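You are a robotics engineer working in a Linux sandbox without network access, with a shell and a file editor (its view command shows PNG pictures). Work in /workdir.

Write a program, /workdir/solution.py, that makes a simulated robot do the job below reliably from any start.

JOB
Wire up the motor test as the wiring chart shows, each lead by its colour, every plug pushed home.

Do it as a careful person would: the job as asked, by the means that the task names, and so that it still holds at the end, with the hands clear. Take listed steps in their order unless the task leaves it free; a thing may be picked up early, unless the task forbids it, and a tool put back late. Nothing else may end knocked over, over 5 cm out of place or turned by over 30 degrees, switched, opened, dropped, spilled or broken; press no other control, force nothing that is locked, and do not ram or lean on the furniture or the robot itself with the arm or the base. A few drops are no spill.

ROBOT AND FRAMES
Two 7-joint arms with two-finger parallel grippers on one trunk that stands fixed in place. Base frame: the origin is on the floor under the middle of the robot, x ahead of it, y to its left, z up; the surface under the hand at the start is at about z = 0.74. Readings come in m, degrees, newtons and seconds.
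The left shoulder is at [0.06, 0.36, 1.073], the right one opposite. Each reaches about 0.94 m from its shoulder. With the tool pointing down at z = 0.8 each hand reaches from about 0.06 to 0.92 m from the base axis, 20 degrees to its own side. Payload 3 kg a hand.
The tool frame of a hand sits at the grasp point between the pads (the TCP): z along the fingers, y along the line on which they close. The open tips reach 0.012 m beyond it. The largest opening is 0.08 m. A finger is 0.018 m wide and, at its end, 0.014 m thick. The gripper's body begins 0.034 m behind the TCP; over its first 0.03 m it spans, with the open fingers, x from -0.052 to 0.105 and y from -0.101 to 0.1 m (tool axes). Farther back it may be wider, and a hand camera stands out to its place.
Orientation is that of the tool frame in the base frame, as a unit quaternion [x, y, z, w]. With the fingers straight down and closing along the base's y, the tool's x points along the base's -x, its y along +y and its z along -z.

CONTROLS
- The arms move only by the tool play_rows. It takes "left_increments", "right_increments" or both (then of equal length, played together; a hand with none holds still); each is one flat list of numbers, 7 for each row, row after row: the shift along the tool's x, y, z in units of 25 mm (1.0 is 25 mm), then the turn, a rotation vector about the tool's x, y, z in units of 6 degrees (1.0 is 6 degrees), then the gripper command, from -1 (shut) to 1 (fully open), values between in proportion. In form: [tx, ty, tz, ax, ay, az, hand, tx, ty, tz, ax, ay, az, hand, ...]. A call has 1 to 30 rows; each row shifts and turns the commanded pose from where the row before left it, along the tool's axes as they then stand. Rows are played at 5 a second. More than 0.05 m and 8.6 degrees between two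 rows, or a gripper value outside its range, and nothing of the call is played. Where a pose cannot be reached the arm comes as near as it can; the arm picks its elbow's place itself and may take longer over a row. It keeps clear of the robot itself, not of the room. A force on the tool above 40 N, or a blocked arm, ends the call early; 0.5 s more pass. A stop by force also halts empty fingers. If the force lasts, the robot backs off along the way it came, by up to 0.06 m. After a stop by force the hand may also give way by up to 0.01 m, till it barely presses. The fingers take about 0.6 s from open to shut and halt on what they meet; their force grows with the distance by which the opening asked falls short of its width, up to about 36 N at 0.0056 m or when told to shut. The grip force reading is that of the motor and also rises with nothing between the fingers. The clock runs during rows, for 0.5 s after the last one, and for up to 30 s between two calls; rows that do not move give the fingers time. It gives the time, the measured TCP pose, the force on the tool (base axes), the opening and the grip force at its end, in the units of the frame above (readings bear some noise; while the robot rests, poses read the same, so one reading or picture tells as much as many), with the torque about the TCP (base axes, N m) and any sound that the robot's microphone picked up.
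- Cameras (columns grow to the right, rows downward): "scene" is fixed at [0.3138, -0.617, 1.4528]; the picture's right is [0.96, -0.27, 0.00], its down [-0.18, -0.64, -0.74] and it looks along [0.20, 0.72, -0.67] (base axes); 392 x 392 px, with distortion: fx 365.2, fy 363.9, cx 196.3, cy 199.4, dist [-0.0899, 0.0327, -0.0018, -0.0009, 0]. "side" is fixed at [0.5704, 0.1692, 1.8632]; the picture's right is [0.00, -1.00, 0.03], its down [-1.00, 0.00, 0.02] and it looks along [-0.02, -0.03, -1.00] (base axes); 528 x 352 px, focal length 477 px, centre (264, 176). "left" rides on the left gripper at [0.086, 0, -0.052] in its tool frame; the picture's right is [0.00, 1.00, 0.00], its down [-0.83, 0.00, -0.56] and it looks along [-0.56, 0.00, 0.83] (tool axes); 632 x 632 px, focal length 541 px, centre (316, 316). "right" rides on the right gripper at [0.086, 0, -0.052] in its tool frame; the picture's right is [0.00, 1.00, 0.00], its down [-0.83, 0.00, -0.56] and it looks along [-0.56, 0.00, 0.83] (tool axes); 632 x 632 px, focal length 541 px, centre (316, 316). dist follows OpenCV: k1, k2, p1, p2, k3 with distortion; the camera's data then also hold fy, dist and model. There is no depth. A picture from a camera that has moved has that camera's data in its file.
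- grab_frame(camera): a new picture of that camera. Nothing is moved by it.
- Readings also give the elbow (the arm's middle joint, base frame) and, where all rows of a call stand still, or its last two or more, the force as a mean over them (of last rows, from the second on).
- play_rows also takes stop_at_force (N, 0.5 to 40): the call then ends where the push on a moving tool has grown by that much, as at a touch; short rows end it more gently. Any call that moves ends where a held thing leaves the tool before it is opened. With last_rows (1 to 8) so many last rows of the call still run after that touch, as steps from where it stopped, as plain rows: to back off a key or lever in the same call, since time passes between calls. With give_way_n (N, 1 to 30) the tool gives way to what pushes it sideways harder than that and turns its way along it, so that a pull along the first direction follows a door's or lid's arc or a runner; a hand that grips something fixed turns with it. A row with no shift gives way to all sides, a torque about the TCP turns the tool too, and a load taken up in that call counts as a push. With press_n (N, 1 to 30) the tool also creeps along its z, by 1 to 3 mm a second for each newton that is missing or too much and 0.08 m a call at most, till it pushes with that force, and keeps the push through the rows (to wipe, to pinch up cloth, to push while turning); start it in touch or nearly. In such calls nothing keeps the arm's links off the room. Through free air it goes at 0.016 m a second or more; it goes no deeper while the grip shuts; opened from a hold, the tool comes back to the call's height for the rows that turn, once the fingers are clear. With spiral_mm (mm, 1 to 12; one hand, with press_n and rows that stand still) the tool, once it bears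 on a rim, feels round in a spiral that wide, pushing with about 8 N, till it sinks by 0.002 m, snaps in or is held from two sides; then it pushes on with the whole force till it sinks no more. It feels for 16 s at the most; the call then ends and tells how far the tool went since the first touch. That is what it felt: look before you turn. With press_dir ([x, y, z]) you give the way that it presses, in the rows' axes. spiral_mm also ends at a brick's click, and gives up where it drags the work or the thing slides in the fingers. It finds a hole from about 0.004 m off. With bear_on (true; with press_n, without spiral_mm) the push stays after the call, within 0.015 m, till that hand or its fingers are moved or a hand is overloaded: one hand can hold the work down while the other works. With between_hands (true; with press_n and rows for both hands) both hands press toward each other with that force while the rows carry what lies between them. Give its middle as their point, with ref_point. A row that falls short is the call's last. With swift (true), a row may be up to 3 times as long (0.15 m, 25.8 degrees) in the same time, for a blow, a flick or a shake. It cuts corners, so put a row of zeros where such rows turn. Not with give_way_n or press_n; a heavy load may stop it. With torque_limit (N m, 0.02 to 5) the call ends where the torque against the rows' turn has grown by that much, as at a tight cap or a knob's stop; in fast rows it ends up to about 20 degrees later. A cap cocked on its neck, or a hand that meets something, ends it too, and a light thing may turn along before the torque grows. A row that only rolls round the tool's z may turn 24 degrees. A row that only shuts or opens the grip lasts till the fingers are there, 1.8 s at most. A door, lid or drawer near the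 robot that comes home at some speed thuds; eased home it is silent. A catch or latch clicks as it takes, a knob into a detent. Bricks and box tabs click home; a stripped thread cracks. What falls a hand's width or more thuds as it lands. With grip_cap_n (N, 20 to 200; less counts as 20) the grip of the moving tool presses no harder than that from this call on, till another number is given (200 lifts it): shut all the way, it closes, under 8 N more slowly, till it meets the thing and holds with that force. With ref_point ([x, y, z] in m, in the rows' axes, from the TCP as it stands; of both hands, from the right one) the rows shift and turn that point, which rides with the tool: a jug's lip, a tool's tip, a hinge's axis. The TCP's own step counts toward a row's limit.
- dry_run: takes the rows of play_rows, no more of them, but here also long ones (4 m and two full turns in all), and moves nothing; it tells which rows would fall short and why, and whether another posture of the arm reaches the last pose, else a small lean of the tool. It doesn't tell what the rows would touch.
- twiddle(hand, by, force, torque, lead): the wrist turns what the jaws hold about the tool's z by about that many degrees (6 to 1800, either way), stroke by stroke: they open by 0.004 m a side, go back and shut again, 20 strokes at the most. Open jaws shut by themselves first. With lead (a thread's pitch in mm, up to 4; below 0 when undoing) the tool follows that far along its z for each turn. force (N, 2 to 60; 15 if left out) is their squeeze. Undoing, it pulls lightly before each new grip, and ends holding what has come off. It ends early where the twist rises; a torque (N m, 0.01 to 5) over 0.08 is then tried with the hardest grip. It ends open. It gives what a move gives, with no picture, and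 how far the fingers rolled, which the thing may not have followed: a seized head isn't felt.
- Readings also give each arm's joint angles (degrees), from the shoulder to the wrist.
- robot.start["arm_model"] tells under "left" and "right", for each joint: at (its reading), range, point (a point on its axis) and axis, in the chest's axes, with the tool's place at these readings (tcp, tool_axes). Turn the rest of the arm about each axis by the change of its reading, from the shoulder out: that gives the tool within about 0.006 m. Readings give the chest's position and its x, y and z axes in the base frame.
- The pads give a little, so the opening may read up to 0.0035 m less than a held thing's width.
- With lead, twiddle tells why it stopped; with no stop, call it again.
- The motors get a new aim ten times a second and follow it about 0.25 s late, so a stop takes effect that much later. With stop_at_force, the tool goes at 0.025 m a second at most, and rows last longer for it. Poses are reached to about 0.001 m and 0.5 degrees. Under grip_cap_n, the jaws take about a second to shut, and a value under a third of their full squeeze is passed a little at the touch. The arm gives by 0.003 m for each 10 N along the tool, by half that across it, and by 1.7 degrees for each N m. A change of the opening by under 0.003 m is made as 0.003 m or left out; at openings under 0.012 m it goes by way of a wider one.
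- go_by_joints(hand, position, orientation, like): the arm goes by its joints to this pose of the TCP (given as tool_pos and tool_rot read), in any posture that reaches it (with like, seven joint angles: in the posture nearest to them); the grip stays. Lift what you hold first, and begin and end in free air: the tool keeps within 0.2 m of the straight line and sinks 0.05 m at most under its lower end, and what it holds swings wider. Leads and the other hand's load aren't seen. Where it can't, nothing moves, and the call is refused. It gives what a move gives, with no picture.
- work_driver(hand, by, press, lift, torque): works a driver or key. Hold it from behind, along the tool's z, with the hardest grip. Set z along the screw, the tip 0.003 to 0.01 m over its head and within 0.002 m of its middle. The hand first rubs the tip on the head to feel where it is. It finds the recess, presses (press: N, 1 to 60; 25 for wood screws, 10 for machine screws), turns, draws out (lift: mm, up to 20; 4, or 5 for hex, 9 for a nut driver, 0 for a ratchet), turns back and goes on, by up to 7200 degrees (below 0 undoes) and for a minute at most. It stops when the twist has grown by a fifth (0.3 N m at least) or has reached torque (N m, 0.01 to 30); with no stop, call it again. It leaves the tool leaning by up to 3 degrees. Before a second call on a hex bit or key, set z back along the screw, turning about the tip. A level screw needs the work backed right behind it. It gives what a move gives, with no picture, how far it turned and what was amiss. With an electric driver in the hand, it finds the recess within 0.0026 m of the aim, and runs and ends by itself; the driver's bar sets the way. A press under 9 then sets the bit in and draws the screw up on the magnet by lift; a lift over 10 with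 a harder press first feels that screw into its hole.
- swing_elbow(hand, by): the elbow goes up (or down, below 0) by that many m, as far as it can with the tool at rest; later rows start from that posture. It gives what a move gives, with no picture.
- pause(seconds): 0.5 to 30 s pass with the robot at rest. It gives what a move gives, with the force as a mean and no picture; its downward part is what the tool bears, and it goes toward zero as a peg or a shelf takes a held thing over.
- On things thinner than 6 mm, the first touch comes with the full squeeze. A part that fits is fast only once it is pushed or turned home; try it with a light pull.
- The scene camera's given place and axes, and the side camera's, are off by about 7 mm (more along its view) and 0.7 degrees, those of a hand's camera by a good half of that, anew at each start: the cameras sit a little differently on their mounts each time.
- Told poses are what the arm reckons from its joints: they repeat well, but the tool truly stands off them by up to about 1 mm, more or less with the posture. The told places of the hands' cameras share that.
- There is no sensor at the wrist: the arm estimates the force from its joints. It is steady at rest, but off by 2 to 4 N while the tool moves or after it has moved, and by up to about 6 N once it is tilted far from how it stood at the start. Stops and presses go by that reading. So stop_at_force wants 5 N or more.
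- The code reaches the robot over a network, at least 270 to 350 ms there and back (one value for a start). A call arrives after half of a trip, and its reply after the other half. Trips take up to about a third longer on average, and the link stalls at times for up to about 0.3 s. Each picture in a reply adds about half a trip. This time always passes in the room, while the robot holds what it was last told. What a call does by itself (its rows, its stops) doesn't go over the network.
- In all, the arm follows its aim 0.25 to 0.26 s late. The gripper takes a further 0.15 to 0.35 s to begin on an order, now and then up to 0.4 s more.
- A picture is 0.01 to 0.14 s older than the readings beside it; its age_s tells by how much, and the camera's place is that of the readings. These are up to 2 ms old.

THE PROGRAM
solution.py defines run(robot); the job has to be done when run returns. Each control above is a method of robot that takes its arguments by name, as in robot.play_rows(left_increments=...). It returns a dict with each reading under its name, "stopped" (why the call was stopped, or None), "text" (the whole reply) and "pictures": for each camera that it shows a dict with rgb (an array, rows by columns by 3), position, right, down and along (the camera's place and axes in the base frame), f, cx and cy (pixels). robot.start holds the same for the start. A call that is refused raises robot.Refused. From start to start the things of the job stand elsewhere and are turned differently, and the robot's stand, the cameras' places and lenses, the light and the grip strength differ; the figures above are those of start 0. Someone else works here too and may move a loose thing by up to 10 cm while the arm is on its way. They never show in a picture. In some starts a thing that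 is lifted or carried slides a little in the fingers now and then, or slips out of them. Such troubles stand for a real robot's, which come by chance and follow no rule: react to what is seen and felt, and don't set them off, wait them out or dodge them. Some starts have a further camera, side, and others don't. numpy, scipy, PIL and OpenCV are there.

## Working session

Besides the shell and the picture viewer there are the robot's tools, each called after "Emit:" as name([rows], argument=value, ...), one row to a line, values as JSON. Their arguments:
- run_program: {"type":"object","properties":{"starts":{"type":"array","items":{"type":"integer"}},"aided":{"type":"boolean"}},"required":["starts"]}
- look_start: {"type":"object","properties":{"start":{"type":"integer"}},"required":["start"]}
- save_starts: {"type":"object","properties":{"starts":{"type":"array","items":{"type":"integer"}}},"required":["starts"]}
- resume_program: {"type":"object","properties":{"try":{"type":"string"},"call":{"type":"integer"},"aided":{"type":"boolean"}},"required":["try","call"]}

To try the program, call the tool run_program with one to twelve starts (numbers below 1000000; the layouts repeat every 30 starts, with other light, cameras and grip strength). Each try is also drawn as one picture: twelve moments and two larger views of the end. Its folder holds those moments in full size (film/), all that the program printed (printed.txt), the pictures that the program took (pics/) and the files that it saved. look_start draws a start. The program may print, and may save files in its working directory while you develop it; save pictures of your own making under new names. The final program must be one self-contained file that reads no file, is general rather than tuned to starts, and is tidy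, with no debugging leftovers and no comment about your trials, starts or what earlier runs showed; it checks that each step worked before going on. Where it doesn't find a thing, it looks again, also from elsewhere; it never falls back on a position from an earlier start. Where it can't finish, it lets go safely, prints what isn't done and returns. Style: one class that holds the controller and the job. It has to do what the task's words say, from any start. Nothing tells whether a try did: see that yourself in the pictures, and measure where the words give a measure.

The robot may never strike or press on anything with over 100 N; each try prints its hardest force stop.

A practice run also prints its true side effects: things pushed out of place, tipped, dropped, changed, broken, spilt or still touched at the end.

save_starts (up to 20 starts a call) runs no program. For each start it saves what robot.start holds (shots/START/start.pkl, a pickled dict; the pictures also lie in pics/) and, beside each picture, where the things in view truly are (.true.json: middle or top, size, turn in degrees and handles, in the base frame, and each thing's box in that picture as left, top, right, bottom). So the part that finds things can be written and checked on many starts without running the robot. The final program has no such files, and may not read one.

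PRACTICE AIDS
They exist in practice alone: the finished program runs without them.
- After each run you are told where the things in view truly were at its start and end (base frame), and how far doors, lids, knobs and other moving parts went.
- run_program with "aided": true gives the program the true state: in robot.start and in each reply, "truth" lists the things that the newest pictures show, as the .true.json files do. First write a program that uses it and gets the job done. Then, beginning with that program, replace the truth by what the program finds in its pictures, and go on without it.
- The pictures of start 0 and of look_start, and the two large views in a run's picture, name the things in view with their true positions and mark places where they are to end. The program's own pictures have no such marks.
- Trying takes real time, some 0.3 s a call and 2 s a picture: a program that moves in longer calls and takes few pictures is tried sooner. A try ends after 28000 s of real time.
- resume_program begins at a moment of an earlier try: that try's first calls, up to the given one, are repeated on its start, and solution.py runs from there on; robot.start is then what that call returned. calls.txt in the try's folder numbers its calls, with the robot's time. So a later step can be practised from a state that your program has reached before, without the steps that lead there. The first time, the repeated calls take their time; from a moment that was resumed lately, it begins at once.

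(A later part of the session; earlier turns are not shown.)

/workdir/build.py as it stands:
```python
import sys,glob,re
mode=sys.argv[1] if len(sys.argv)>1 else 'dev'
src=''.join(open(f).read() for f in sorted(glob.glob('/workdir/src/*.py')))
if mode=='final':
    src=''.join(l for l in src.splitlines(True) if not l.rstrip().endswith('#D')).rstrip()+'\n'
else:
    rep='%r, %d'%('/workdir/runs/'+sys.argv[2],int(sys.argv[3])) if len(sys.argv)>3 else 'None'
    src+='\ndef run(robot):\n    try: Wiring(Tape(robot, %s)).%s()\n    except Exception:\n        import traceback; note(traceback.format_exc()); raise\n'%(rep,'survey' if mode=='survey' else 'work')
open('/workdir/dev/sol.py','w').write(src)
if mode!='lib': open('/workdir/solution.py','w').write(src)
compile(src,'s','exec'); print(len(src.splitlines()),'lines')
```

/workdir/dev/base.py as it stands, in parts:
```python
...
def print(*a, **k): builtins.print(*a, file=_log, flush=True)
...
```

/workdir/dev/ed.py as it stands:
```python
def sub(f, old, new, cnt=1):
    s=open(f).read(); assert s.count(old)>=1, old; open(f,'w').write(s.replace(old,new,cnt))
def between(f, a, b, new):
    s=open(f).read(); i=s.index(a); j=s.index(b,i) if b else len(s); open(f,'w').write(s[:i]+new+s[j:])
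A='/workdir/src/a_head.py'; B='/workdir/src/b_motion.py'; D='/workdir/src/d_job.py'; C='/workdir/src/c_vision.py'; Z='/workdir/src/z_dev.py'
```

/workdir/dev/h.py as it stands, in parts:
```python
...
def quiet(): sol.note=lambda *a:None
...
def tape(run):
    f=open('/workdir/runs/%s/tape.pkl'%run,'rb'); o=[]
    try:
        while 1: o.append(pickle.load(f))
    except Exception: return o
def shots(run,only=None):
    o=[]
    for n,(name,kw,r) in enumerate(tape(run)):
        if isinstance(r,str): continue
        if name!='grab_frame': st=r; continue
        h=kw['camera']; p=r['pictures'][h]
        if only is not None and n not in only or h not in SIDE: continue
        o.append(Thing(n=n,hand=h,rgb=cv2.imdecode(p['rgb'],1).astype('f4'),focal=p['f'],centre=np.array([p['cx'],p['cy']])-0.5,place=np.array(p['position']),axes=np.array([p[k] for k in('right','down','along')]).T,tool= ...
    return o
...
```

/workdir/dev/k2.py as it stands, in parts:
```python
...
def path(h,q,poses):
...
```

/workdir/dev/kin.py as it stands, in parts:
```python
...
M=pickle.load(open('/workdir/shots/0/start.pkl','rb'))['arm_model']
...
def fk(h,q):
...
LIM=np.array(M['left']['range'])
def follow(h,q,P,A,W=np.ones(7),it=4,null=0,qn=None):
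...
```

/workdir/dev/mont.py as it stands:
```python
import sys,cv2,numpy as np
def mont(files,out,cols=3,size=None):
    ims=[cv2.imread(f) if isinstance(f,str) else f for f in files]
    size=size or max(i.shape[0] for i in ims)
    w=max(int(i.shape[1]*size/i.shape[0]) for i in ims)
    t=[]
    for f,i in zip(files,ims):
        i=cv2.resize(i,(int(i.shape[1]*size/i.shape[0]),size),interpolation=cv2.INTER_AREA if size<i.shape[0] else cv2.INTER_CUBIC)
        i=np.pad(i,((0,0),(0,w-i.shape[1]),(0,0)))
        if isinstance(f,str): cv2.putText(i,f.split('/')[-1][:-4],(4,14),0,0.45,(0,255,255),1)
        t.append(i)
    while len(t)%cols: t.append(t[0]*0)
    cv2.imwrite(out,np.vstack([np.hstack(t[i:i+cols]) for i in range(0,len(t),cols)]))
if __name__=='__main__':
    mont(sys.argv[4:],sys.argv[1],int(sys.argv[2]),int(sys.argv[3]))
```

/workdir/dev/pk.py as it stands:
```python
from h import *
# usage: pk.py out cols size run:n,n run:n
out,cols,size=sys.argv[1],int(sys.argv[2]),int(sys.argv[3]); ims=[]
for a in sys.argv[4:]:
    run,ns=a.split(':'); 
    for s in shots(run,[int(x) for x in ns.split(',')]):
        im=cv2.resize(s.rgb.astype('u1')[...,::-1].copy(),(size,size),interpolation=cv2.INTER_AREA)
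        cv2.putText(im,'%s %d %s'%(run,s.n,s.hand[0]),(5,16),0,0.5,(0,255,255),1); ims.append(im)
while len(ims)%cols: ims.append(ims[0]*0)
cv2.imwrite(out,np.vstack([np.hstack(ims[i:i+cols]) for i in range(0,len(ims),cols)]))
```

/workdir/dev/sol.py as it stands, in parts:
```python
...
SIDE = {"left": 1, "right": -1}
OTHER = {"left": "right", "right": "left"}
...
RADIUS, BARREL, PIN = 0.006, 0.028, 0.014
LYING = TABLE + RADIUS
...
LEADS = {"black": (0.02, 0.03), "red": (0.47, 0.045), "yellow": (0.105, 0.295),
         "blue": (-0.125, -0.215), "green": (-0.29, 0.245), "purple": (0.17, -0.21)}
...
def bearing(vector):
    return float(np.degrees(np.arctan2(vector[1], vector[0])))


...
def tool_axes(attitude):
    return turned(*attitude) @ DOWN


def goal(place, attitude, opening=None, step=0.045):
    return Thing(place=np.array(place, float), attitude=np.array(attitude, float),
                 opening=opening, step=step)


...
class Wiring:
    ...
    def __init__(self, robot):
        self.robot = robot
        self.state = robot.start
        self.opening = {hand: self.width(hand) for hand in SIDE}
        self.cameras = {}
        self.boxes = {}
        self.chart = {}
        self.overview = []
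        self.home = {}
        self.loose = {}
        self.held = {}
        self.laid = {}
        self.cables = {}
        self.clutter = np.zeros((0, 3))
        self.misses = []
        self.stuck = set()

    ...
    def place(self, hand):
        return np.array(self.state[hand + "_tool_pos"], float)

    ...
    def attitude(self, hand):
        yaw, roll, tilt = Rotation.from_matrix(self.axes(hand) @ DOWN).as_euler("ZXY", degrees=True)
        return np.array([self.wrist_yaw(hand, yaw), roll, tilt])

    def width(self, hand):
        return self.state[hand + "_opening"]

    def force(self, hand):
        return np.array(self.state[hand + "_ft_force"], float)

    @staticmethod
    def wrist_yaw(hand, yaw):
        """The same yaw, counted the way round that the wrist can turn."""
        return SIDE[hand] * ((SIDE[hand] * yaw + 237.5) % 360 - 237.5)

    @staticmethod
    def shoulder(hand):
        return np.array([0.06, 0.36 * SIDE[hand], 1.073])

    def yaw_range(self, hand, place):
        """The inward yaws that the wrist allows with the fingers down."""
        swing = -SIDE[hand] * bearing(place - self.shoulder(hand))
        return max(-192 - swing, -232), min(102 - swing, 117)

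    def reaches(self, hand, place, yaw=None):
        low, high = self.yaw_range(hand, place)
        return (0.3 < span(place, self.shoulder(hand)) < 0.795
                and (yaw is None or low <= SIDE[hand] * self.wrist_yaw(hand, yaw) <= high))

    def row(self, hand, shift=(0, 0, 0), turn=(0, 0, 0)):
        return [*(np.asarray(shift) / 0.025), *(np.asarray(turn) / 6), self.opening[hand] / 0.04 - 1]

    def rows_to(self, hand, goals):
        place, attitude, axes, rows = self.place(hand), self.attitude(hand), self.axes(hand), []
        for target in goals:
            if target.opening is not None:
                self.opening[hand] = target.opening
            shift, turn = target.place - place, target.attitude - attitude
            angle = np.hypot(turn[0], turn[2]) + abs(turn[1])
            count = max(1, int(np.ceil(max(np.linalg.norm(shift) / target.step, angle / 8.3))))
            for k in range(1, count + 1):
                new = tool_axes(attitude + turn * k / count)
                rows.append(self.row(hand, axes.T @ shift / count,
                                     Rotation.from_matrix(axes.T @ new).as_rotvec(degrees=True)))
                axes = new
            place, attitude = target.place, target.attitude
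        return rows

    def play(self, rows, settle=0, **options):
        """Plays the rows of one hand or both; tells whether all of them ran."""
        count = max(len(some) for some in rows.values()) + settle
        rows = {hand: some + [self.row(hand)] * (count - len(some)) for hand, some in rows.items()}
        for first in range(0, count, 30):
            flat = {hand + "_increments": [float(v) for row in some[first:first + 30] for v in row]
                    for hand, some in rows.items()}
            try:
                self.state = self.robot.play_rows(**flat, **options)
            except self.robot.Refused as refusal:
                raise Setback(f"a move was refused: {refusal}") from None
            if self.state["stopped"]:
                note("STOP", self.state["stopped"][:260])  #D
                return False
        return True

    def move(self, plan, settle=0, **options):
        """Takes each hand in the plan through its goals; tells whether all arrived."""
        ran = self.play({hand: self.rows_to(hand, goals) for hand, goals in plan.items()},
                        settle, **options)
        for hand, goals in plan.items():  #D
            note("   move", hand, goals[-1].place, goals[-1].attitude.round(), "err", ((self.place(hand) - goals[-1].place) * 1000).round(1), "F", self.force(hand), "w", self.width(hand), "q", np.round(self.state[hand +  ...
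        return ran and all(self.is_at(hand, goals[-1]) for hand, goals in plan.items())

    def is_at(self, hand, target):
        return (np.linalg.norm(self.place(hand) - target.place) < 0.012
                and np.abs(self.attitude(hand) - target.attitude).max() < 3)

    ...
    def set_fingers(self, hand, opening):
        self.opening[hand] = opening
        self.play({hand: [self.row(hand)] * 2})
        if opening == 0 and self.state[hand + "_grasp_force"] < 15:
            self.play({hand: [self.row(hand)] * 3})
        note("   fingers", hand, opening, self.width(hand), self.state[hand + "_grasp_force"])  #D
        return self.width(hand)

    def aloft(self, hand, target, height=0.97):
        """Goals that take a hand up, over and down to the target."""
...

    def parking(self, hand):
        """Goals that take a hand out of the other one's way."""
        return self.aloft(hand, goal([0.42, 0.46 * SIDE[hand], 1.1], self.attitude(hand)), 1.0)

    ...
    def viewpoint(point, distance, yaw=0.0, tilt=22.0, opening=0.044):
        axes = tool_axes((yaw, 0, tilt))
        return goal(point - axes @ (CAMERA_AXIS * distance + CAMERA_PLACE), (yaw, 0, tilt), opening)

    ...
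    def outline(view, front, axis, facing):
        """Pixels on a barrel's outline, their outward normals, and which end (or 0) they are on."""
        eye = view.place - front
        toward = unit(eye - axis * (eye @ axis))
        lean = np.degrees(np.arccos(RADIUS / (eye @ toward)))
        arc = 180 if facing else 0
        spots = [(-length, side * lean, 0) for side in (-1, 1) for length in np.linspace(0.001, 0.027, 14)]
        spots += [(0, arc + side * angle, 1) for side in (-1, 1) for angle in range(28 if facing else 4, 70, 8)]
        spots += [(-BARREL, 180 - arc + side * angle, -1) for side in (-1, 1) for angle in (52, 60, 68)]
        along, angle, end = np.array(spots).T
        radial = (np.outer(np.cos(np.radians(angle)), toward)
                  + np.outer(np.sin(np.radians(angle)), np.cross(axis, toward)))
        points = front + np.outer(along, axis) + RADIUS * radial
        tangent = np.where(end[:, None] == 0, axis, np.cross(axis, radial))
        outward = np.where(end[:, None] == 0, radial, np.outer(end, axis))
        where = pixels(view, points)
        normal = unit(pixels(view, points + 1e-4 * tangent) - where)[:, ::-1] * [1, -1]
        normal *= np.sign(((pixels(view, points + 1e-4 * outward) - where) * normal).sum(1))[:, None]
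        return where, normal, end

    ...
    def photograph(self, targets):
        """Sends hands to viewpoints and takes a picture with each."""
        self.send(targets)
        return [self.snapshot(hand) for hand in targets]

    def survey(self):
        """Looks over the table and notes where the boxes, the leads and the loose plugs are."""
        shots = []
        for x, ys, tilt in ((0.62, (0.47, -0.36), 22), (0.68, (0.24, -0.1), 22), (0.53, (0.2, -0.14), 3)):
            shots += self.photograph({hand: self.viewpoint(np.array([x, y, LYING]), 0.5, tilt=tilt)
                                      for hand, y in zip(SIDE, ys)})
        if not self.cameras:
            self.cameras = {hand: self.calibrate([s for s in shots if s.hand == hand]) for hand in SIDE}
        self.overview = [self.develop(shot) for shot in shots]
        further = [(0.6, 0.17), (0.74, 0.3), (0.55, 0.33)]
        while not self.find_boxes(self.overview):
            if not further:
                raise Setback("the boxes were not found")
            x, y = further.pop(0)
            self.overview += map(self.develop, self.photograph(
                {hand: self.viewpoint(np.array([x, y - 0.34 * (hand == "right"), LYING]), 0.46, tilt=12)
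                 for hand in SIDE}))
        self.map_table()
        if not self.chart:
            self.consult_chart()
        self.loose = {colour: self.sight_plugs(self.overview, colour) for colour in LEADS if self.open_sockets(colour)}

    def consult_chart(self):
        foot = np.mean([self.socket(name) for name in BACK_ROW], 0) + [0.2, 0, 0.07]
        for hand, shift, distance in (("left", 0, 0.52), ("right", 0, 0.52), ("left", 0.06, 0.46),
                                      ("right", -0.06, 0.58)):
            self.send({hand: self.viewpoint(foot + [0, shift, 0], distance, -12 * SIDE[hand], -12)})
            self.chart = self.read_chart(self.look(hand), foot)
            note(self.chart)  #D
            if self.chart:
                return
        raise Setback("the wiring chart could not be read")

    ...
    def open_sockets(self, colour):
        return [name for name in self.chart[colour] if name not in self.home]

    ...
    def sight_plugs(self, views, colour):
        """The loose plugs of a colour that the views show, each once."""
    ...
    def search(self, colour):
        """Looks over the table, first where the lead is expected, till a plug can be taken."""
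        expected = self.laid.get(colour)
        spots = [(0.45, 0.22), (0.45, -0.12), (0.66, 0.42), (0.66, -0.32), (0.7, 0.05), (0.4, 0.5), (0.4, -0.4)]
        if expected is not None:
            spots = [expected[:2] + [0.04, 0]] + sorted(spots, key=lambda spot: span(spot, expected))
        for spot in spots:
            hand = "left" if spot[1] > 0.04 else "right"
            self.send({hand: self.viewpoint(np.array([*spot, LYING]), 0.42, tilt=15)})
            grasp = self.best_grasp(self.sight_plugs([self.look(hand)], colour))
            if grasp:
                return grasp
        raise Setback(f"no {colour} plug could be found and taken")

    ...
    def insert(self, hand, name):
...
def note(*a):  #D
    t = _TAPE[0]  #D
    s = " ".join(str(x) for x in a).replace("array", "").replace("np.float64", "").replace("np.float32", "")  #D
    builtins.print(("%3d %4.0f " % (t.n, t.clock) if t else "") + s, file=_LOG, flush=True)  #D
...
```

```bash
cd /workdir/dev && cat > mock.py <<'E'
from h import *
import kin
class Mock:
    Refused=KeyError
    def __init__(s):
        s.q={h:np.array(kin.M[h]['at']) for h in SIDE}; s.cmd={h:kin.fk(h,s.q[h])[:2] for h in SIDE}; s.op={h:0.08 for h in SIDE}; s.clock=0; s.worst={h:999 for h in SIDE}; s.start=s.reply(); s.dev=0
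    def reply(s):
        r=dict(stopped=None,clock=s.clock,heard='snap')
        for h in SIDE:
            p,a,_,pt=kin.fk(h,s.q[h]); r.update({h+'_tool_pos':p,h+'_tool_rot':Rotation.from_matrix(a).as_quat(),h+'_opening':s.op[h],h+'_joint angles':s.q[h].copy(),h+'_ft_force':np.zeros(3),h+'_grasp_force':30})
        return r
    def margin(s,h):
        q=s.q[h]; m=np.minimum(q-kin.LIM[:,0],kin.LIM[:,1]-q); m[3]=min(m[3]+10,q[3]-35); return m
    def play_rows(s,**kw):
        for h in SIDE:
            if h+'_increments' in kw:
                P,A=kin.fk(h,s.q[h])[:2]; rows=np.reshape(kw[h+'_increments'],(-1,7))
                for r in rows:
                    P=P+A@r[:3]*0.025; A=A@Rotation.from_rotvec(r[3:6]*6,degrees=True).as_matrix()
                    if np.abs(r[:6]).max()>1e-9: s.q[h],e,ea=kin.follow(h,s.q[h],P,A,it=2)
                    s.worst[h]=min(s.worst[h],s.margin(h).min())
        s.clock+=len(rows)*0.2+0.9
        return s.reply()
    def go_by_joints(s,hand,position,orientation,like):
        A=Rotation.from_quat(orientation).as_matrix(); q=np.array(like,float)
        q,e,ea=kin.follow(hand,q,np.array(position),A,it=12)
        for k in range(15):
            J=kin.fk(hand,q)[2]; q=q+0.7*(np.eye(7)-np.linalg.pinv(J)@J)@(like-q); q,e,ea=kin.follow(hand,q,np.array(position),A,it=2)
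        if e>0.003 or ea>1: raise KeyError
        a,b=kin.fk(hand,s.q[hand])[0],np.array(position)
        s.dev=max(np.linalg.norm(kin.fk(hand,s.q[hand]+t*(q-s.q[hand]))[0]-(a+t*(b-a))) for t in np.linspace(0,1,9))
        s.q[hand]=q; s.clock+=4.5
        return s.reply()
def I(q): return np.round(q).astype(int)
E
cat > t8.py <<'E'
from mock import *
quiet()
# helper postures at the pin, for several swivels
hand='left';helper='right';yaw=90
for where in [(0.44,0.25),(0.55,0.3),(0.5,0.1),(0.44,-0.1),(0.55,-0.15)]:
  w=np.array([*where,1.02]); ax=tool_axes((yaw,0,-75))
  for like in ([40,10,0,120,-70,60,50],[70,-30,-50,130,-20,40,-10],[30,10,-40,120,-40,40,0],[90,-50,-70,130,0,30,-50]):
    m=Mock(); P=w-ax[:,2]*0.212
    try: m.go_by_joints(helper,P,Rotation.from_matrix(ax).as_quat(),np.array(like))
    except KeyError: print(where,like,'refused'); continue
    q0=m.q[helper].copy(); m.play_rows(right_increments=[0,0,1.6,0,0,0,0]*5)
    print(where,like,I(q0),I(m.q[helper]),round(m.worst[helper]),kin.fk(helper,m.q[helper])[3][3].round(2))
E
python3 t8.py
```

```text
(0.44, 0.25) [40, 10, 0, 120, -70, 60, 50] refused
(0.44, 0.25) [70, -30, -50, 130, -20, 40, -10] refused
(0.44, 0.25) [30, 10, -40, 120, -40, 40, 0] refused
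(0.44, 0.25) [90, -50, -70, 130, 0, 30, -50] [128 -69 -88 148 -10  -4 -67] [ 160  -69 -100  127   -7  -14  -67] 4 [ 0.37 -0.38  1.17]
(0.55, 0.3) [40, 10, 0, 120, -70, 60, 50] refused
(0.55, 0.3) [70, -30, -50, 130, -20, 40, -10] [142 -80 -94 122 -37   9 -48] [ 163  -80 -101  108  -36    2  -48] 1 [ 0.38 -0.38  1.11]
(0.55, 0.3) [30, 10, -40, 120, -40, 40, 0] refused
(0.55, 0.3) [90, -50, -70, 130, 0, 30, -50] [142 -72 -94 124  -9   6 -69] [ 163  -74 -101  111   -9    0  -69] 1 [ 0.38 -0.37  1.15]
(0.5, 0.1) [40, 10, 0, 120, -70, 60, 50] refused
(0.5, 0.1) [70, -30, -50, 130, -20, 40, -10] [103 -86 -88 146 -29  23 -61] [ 140  -77 -100  132  -30   -1  -56] 16 [ 0.35 -0.5   1.13]
(0.5, 0.1) [30, 10, -40, 120, -40, 40, 0] refused
(0.5, 0.1) [90, -50, -70, 130, 0, 30, -50] [103 -76 -86 148  -7  21 -76] [140 -74 -97 134  -6  -2 -76] 24 [ 0.35 -0.49  1.15]
(0.44, -0.1) [40, 10, 0, 120, -70, 60, 50] [ 66 -99 -86 152 -26  57 -67] [ 96 -88 -97 157 -40  19 -59] 1 [ 0.18 -0.67  1.07]
(0.44, -0.1) [70, -30, -50, 130, -20, 40, -10] refused
(0.44, -0.1) [30, 10, -40, 120, -40, 40, 0] refused
(0.44, -0.1) [90, -50, -70, 130, 0, 30, -50] [ 64 -80 -82 153  -3  53 -85] [ 96 -76 -90 159  -4  15 -85] 20 [ 0.18 -0.66  1.15]
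(0.55, -0.15) [40, 10, 0, 120, -70, 60, 50] refused
(0.55, -0.15) [70, -30, -50, 130, -20, 40, -10] [ 81 -89 -85 129 -15  61 -78] [101 -87 -93 139 -22  32 -74] 10 [ 0.2  -0.66  1.09]
(0.55, -0.15) [30, 10, -40, 120, -40, 40, 0] [  10    8  -34  124   66  100 -137] [  24    7  -22  133   83   80 -138] 51 [ 0.18 -0.34  1.38]
(0.55, -0.15) [90, -50, -70, 130, 0, 30, -50] [ 80 -79 -87 130  -4  60 -87] [101 -78 -93 140  -5  30 -86] 21 [ 0.2  -0.65  1.14]/workdir/dev/kin.py:30: RuntimeWarning: divide by zero encountered in scalar divide
  q=np.clip(q+d*min(1,30/np.abs(d).max()),LIM[:,0],LIM[:,1])
```

```bash
cd /workdir/dev && sed -i 's|30/np.abs(d).max())|30/(np.abs(d).max()+1e-9))|' kin.py && cat > t8.py <<'E'
from mock import *
quiet()
hand='left';helper='right';yaw=90
for where in [(0.44,0.25),(0.55,0.3),(0.5,0.1),(0.44,-0.1),(0.55,-0.15)]:
  w=np.array([*where,1.02]); ax=tool_axes((yaw,0,-75))
  for like in ([20,10,0,130,80,80,-140],[50,20,0,120,70,60,-130],[30,20,30,120,80,60,-170],[0,40,60,120,80,60,-170]):
    m=Mock(); P=w-ax[:,2]*0.212
    try: m.go_by_joints(helper,P,Rotation.from_matrix(ax).as_quat(),np.array(like))
    except KeyError: print(where,like,'refused'); continue
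    q0=m.q[helper].copy(); m.play_rows(right_increments=[0,0,1.6,0,0,0,0]*5)
    print(where,like,I(q0),I(m.q[helper]),round(m.worst[helper]),kin.fk(helper,m.q[helper])[3][3].round(2))
E
python3 t8.py
```

```text
(0.44, 0.25) [20, 10, 0, 130, 80, 80, -140] [  27   -5    8  139  104   55 -134] [  38   21   16  112  117   39 -141] 47 [ 0.2  -0.23  1.34]
(0.44, 0.25) [50, 20, 0, 120, 70, 60, -130] [  43   -5   -8  139  104   54 -134] [  52   20    0  112  119   43 -138] 45 [ 0.18 -0.21  1.34]
(0.44, 0.25) [30, 20, 30, 120, 80, 60, -170] [  19   -6   16  140  105   56 -134] [  30   22   24  111  116   36 -142] 48 [ 0.21 -0.23  1.34]
(0.44, 0.25) [0, 40, 60, 120, 80, 60, -170] [  -8   -7   42  140  106   59 -133] [  10   29   48  110  112   27 -148] 49 [ 0.25 -0.26  1.32]
(0.55, 0.3) [20, 10, 0, 130, 80, 80, -140] [  28   13    5  117   99   55 -128] [  40   38   10   86  102   39 -126] 51 [ 0.25 -0.18  1.27]
(0.55, 0.3) [50, 20, 0, 120, 70, 60, -130] [  39   13   -7  117  100   57 -128] [  49   38   -1   87  107   43 -125] 52 [ 0.23 -0.17  1.27]
(0.55, 0.3) [30, 20, 30, 120, 80, 60, -170] [  15   14   19  117   97   52 -129] [  31   40   22   86   97   34 -127] 51 [ 0.27 -0.2   1.27]
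(0.55, 0.3) [0, 40, 60, 120, 80, 60, -170] [ -14   20   52  116   90   43 -129] [  15   47   47   86   82   22 -127] 51 [ 0.31 -0.23  1.24]
(0.5, 0.1) [20, 10, 0, 130, 80, 80, -140] [  15   -6   -4  140   86   72 -132] [  27   12    8  126  106   54 -138] 45 [ 0.18 -0.28  1.37]
(0.5, 0.1) [50, 20, 0, 120, 70, 60, -130] [  31   -6  -20  140   85   70 -132] [  43   12   -9  126  107   57 -137] 45 [ 0.17 -0.27  1.37]
(0.5, 0.1) [30, 20, 30, 120, 80, 60, -170] [   6   -6    4  140   87   72 -132] [  19   12   17  126  105   53 -138] 45 [ 0.19 -0.29  1.37]
(0.5, 0.1) [0, 40, 60, 120, 80, 60, -170] refused
(0.44, -0.1) [20, 10, 0, 130, 80, 80, -140] [  -1  -13  -19  147   62   91 -136] [  14   -9   -3  152   90   71 -141] 32 [ 0.09 -0.36  1.4 ]
(0.44, -0.1) [50, 20, 0, 120, 70, 60, -130] refused
(0.44, -0.1) [30, 20, 30, 120, 80, 60, -170] refused
(0.44, -0.1) [0, 40, 60, 120, 80, 60, -170] refused
(0.55, -0.15) [20, 10, 0, 130, 80, 80, -140] [  -2    7  -21  124   65   98 -136] [  11    7   -9  133   82   78 -138] 51 [ 0.18 -0.35  1.38]
(0.55, -0.15) [50, 20, 0, 120, 70, 60, -130] refused
(0.55, -0.15) [30, 20, 30, 120, 80, 60, -170] refused
(0.55, -0.15) [0, 40, 60, 120, 80, 60, -170] refused
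```

```bash
cd /workdir && cp -r src src_017 && cat > /tmp/e1.py <<'E'
import sys; sys.path.insert(0,'/workdir/dev')
from ed import *
sub(B,"< 0.795\n","< 0.785\n")
between(B,"    def parking(self, hand):","    @staticmethod\n    def viewpoint",'''    @staticmethod
    def parking(hand):
        """Where a hand waits, out of the other one's way and turned so that it can help."""
        return goal([0.42, 0.48 * SIDE[hand], 1.1], (-90 * SIDE[hand], 0, 0))

    def twists(self, hand, target):
        """Whether rows to this goal would roll the upper arm far from its posture with the elbow up."""
        return (abs(self.state[hand + "_joint angles"][2]) > 30
                or abs(target.attitude[0] - self.attitude(hand)[0]) > 75)

    def swing_to(self, hand, target):
        """Goes by the joints to a goal in free air, into the posture with the elbow up."""
        swing = -SIDE[hand] * bearing(target.place - self.shoulder(hand))
        try:
            self.state = self.robot.go_by_joints(
                hand=hand, position=target.place.tolist(),
                orientation=Rotation.from_matrix(tool_axes(target.attitude)).as_quat().tolist(),
                like=[swing, 0, 0, 130, 0, 50, float(swing + SIDE[hand] * target.attitude[0])])
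            note("   swing", hand, target.place, target.attitude.round(), np.round(self.state[hand + "_joint angles"]).astype(int), self.state["stopped"])  #D
        except self.robot.Refused as refusal:
            note("SWING REFUSED", hand, target.place, target.attitude, refusal)  #D
            return False
        return self.is_at(hand, target)

    def rise(self, hand, height):
        here = self.place(hand)
        if here[2] < height - 0.02:
            self.move({hand: [goal([*here[:2], height], self.attitude(hand), step=0.03)]})

    def send(self, hand, target):
        """Sends a hand through free air to a goal; tells whether it arrived."""
        for stuck in (False, True):
            if stuck or self.twists(hand, target):
                self.rise(hand, 0.97)
                self.swing_to(hand, goal([*target.place[:2], max(target.place[2], 0.97)], target.attitude))
            if (self.is_at(hand, target) and target.opening is None) or self.move({hand: self.aloft(hand, target)}):
                return True
        return False

    def visit(self, hand, target):
        """Sends one hand out of the way and the other to a goal; tells whether that one arrived."""
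        self.send(OTHER[hand], self.parking(OTHER[hand]))
        return self.send(hand, target)

    def clear_hands(self):
        for hand in sorted(SIDE, key=lambda hand: -SIDE[hand] * self.place(hand)[1]):
            self.send(hand, goal(self.parking(hand).place, (0, 0, 0)))

''')
sub(C,"np.arccos(RADIUS / (eye @ toward))","np.arccos(RADIUS / max(eye @ toward, 1.01 * RADIUS))")
sub(D,"""        self.send(targets)
        return [self.snapshot""","""        if any(self.twists(hand, target) for hand, target in targets.items()):
            self.clear_hands()
        self.move({hand: self.aloft(hand, target) for hand, target in targets.items()})
        return [self.snapshot""")
sub(D,"""        self.loose = {colour: self.sight_plugs(self.overview, colour) for colour in LEADS if self.open_sockets(colour)}
""","")
sub(D,"self.send({hand: self.viewpoint(foot + [0, shift, 0], distance, -12 * SIDE[hand], -12)})","self.visit(hand, self.viewpoint(foot + [0, shift, 0], distance, -12 * SIDE[hand], -12))")
sub(D,"self.send({hand: self.viewpoint(np.array([*spot, LYING]), 0.42, tilt=15)})","self.visit(hand, self.viewpoint(np.array([*spot, LYING]), 0.42, tilt=15))")
sub(A,"        self.loose = {}\n","        self.handled = set()\n")
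E
python3 /tmp/e1.py && python3 build.py lib && cd dev && cat > t9.py <<'E'
from h import *
# re-survey failures
for run,lo in (('017_start3',30),('017_start6',266)):
    T=tape(run); L=open('/workdir/runs/%s/log.txt'%run).read().splitlines()
    for i,l in enumerate(L):
        if 'boxes were not found' in l:
            print('\n'.join(x[:200] for x in L[i-5:i+1])); break
E
python3 t9.py; grep -n 'grab' /workdir/runs/017_start3/calls.txt | sed -n 10,26p
```

```text
24:24 62.6 s grab_frame
37:37 99.1 s grab_frame
38:38 99.6 s grab_frame
40:40 102.3 s grab_frame
41:41 102.9 s grab_frame
43:43 106.0 s grab_frame
44:44 106.6 s grab_frame
46:46 114.6 s grab_frame
47:47 115.1 s grab_frame
49:49 124.0 s grab_frame
50:50 124.6 s grab_frame
52:52 133.8 s grab_frame
53:53 134.3 s grab_frame
55:55 144.7 s grab_frame
56:56 145.2 s grab_frame
58:58 148.6 s grab_frame
59:59 149.1 s grab_frameTraceback (most recent call last):
  File "/tmp/e1.py", line 63, in <module>
    sub(A,"        self.loose = {}\n","        self.handled = set()\n")
    ~~~^^^^^^^^^^^^^^^^^^^^^^^^^^^^^^^^^^^^^^^^^^^^^^^^^^^^^^^^^^^^^^^^
  File "/workdir/dev/ed.py", line 2, in sub
    s=open(f).read(); assert s.count(old)>=1, old; open(f,'w').write(s.replace(old,new,cnt))
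                             ^^^^^^^^^^^^^^^
AssertionError:         self.loose = {}
python3.13: can't open file '/workdir/t9.py': [Errno 2] No such file or directory
```

```bash
cd /workdir && python3 - <<'E'
import sys; sys.path.insert(0,'/workdir/dev')
from ed import *
sub(B,"        self.loose = {}\n","        self.handled = set()\n")
E
python3 build.py lib; grep -B5 -m1 'boxes were not' runs/017_start3/log.txt | cut -c1-220;  grep -B5 -m1 'boxes were not' runs/017_start6/log.txt | cut -c1-220; grep -m5 ' box ' runs/017_start3/log.txt; cd dev;  python3 pk.py ../v/a.png 3 500 017_start3:37,38,40,41,43,44
```

```text
1341 lines
 53  133 box supply [(([0.673, 0.107]), -2, 0.44), (([0.618, 0.108]), -3, -0.06), (([0.639, 0.131]), -30, -0.13)]
 53  133 box switch [(([ 0.63 , -0.173]), -24, 0.47), (([ 0.635, -0.222]), 36, 0.49), (([ 1.049, -0.125]), 39, 0.35)]
 53  133 box ammeter [(([ 0.679, -0.161]), 2, 1.32), (([ 0.517, -0.167]), -3, 0.9), (([ 0.687, -0.127]), -30, 0.44)]
 53  133 box voltmeter [(([ 0.517, -0.167]), -3, 1.23), (([ 0.522, -0.136]), -27, 0.6), (([ 0.517, -0.2  ]), 27, 0.57)]
 53  133 box stand [(([ 1.042, -0.209]), 9, 0.28), (([1.086, 0.07 ]), -36, 0.21), (([1.087, 0.04 ]), -36, 0.2)]
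 53  133 SETBACK the boxes were not found
290  672 box supply [(([0.639, 0.272]), 3, 0.85), (([0.585, 0.271]), 3, -0.01), (([0.606, 0.297]), -27, -0.15)]
290  672 box switch [(([0.646, 0.122]), -1, 1.32), (([0.654, 0.153]), -36, 0.61), (([0.663, 0.096]), 36, 0.5)]
290  672 box ammeter [(([ 0.647, -0.003]), -2, 1.34), (([0.977, 0.228]), -3, 0.92), (([ 0.964, -0.129]), 24, 0.42)]
290  672 box voltmeter [(([ 0.465, -0.019]), -6, 0.69), (([0.473, 0.017]), -36, 0.55), (([ 0.647, -0.003]), -3, 0.76)]
290  672 box stand [(([ 1.083, -0.125]), 18, 0.32), (([0.704, 0.275]), 3, 0.28), (([1.067, 0.05 ]), -36, 0.32)]
290  672 SETBACK the boxes were not found
  9   10 box supply [(([0.673, 0.106]), -2, 0.89), (([0.62 , 0.112]), -3, -0.06), (([0.614, 0.062]), 36, -0.08)]
  9   10 box switch [(([ 0.695, -0.033]), -6, 1.3), (([ 0.7  , -0.001]), -36, 0.54), (([ 0.704, -0.06 ]), 36, 0.49)]
  9   10 box ammeter [(([ 0.68 , -0.162]), 2, 1.32), (([ 0.518, -0.166]), -4, 0.9), (([ 0.685, -0.126]), -30, 0.44)]
  9   10 box voltmeter [(([ 0.518, -0.166]), -4, 1.23), (([ 0.521, -0.137]), -24, 0.59), (([ 0.518, -0.199]), 27, 0.57)]
  9   10 box stand [(([0.558, 0.032]), -2, 0.98), (([0.658, 0.087]), 6, 0.37), (([0.613, 0.089]), -6, 0.31)]
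```

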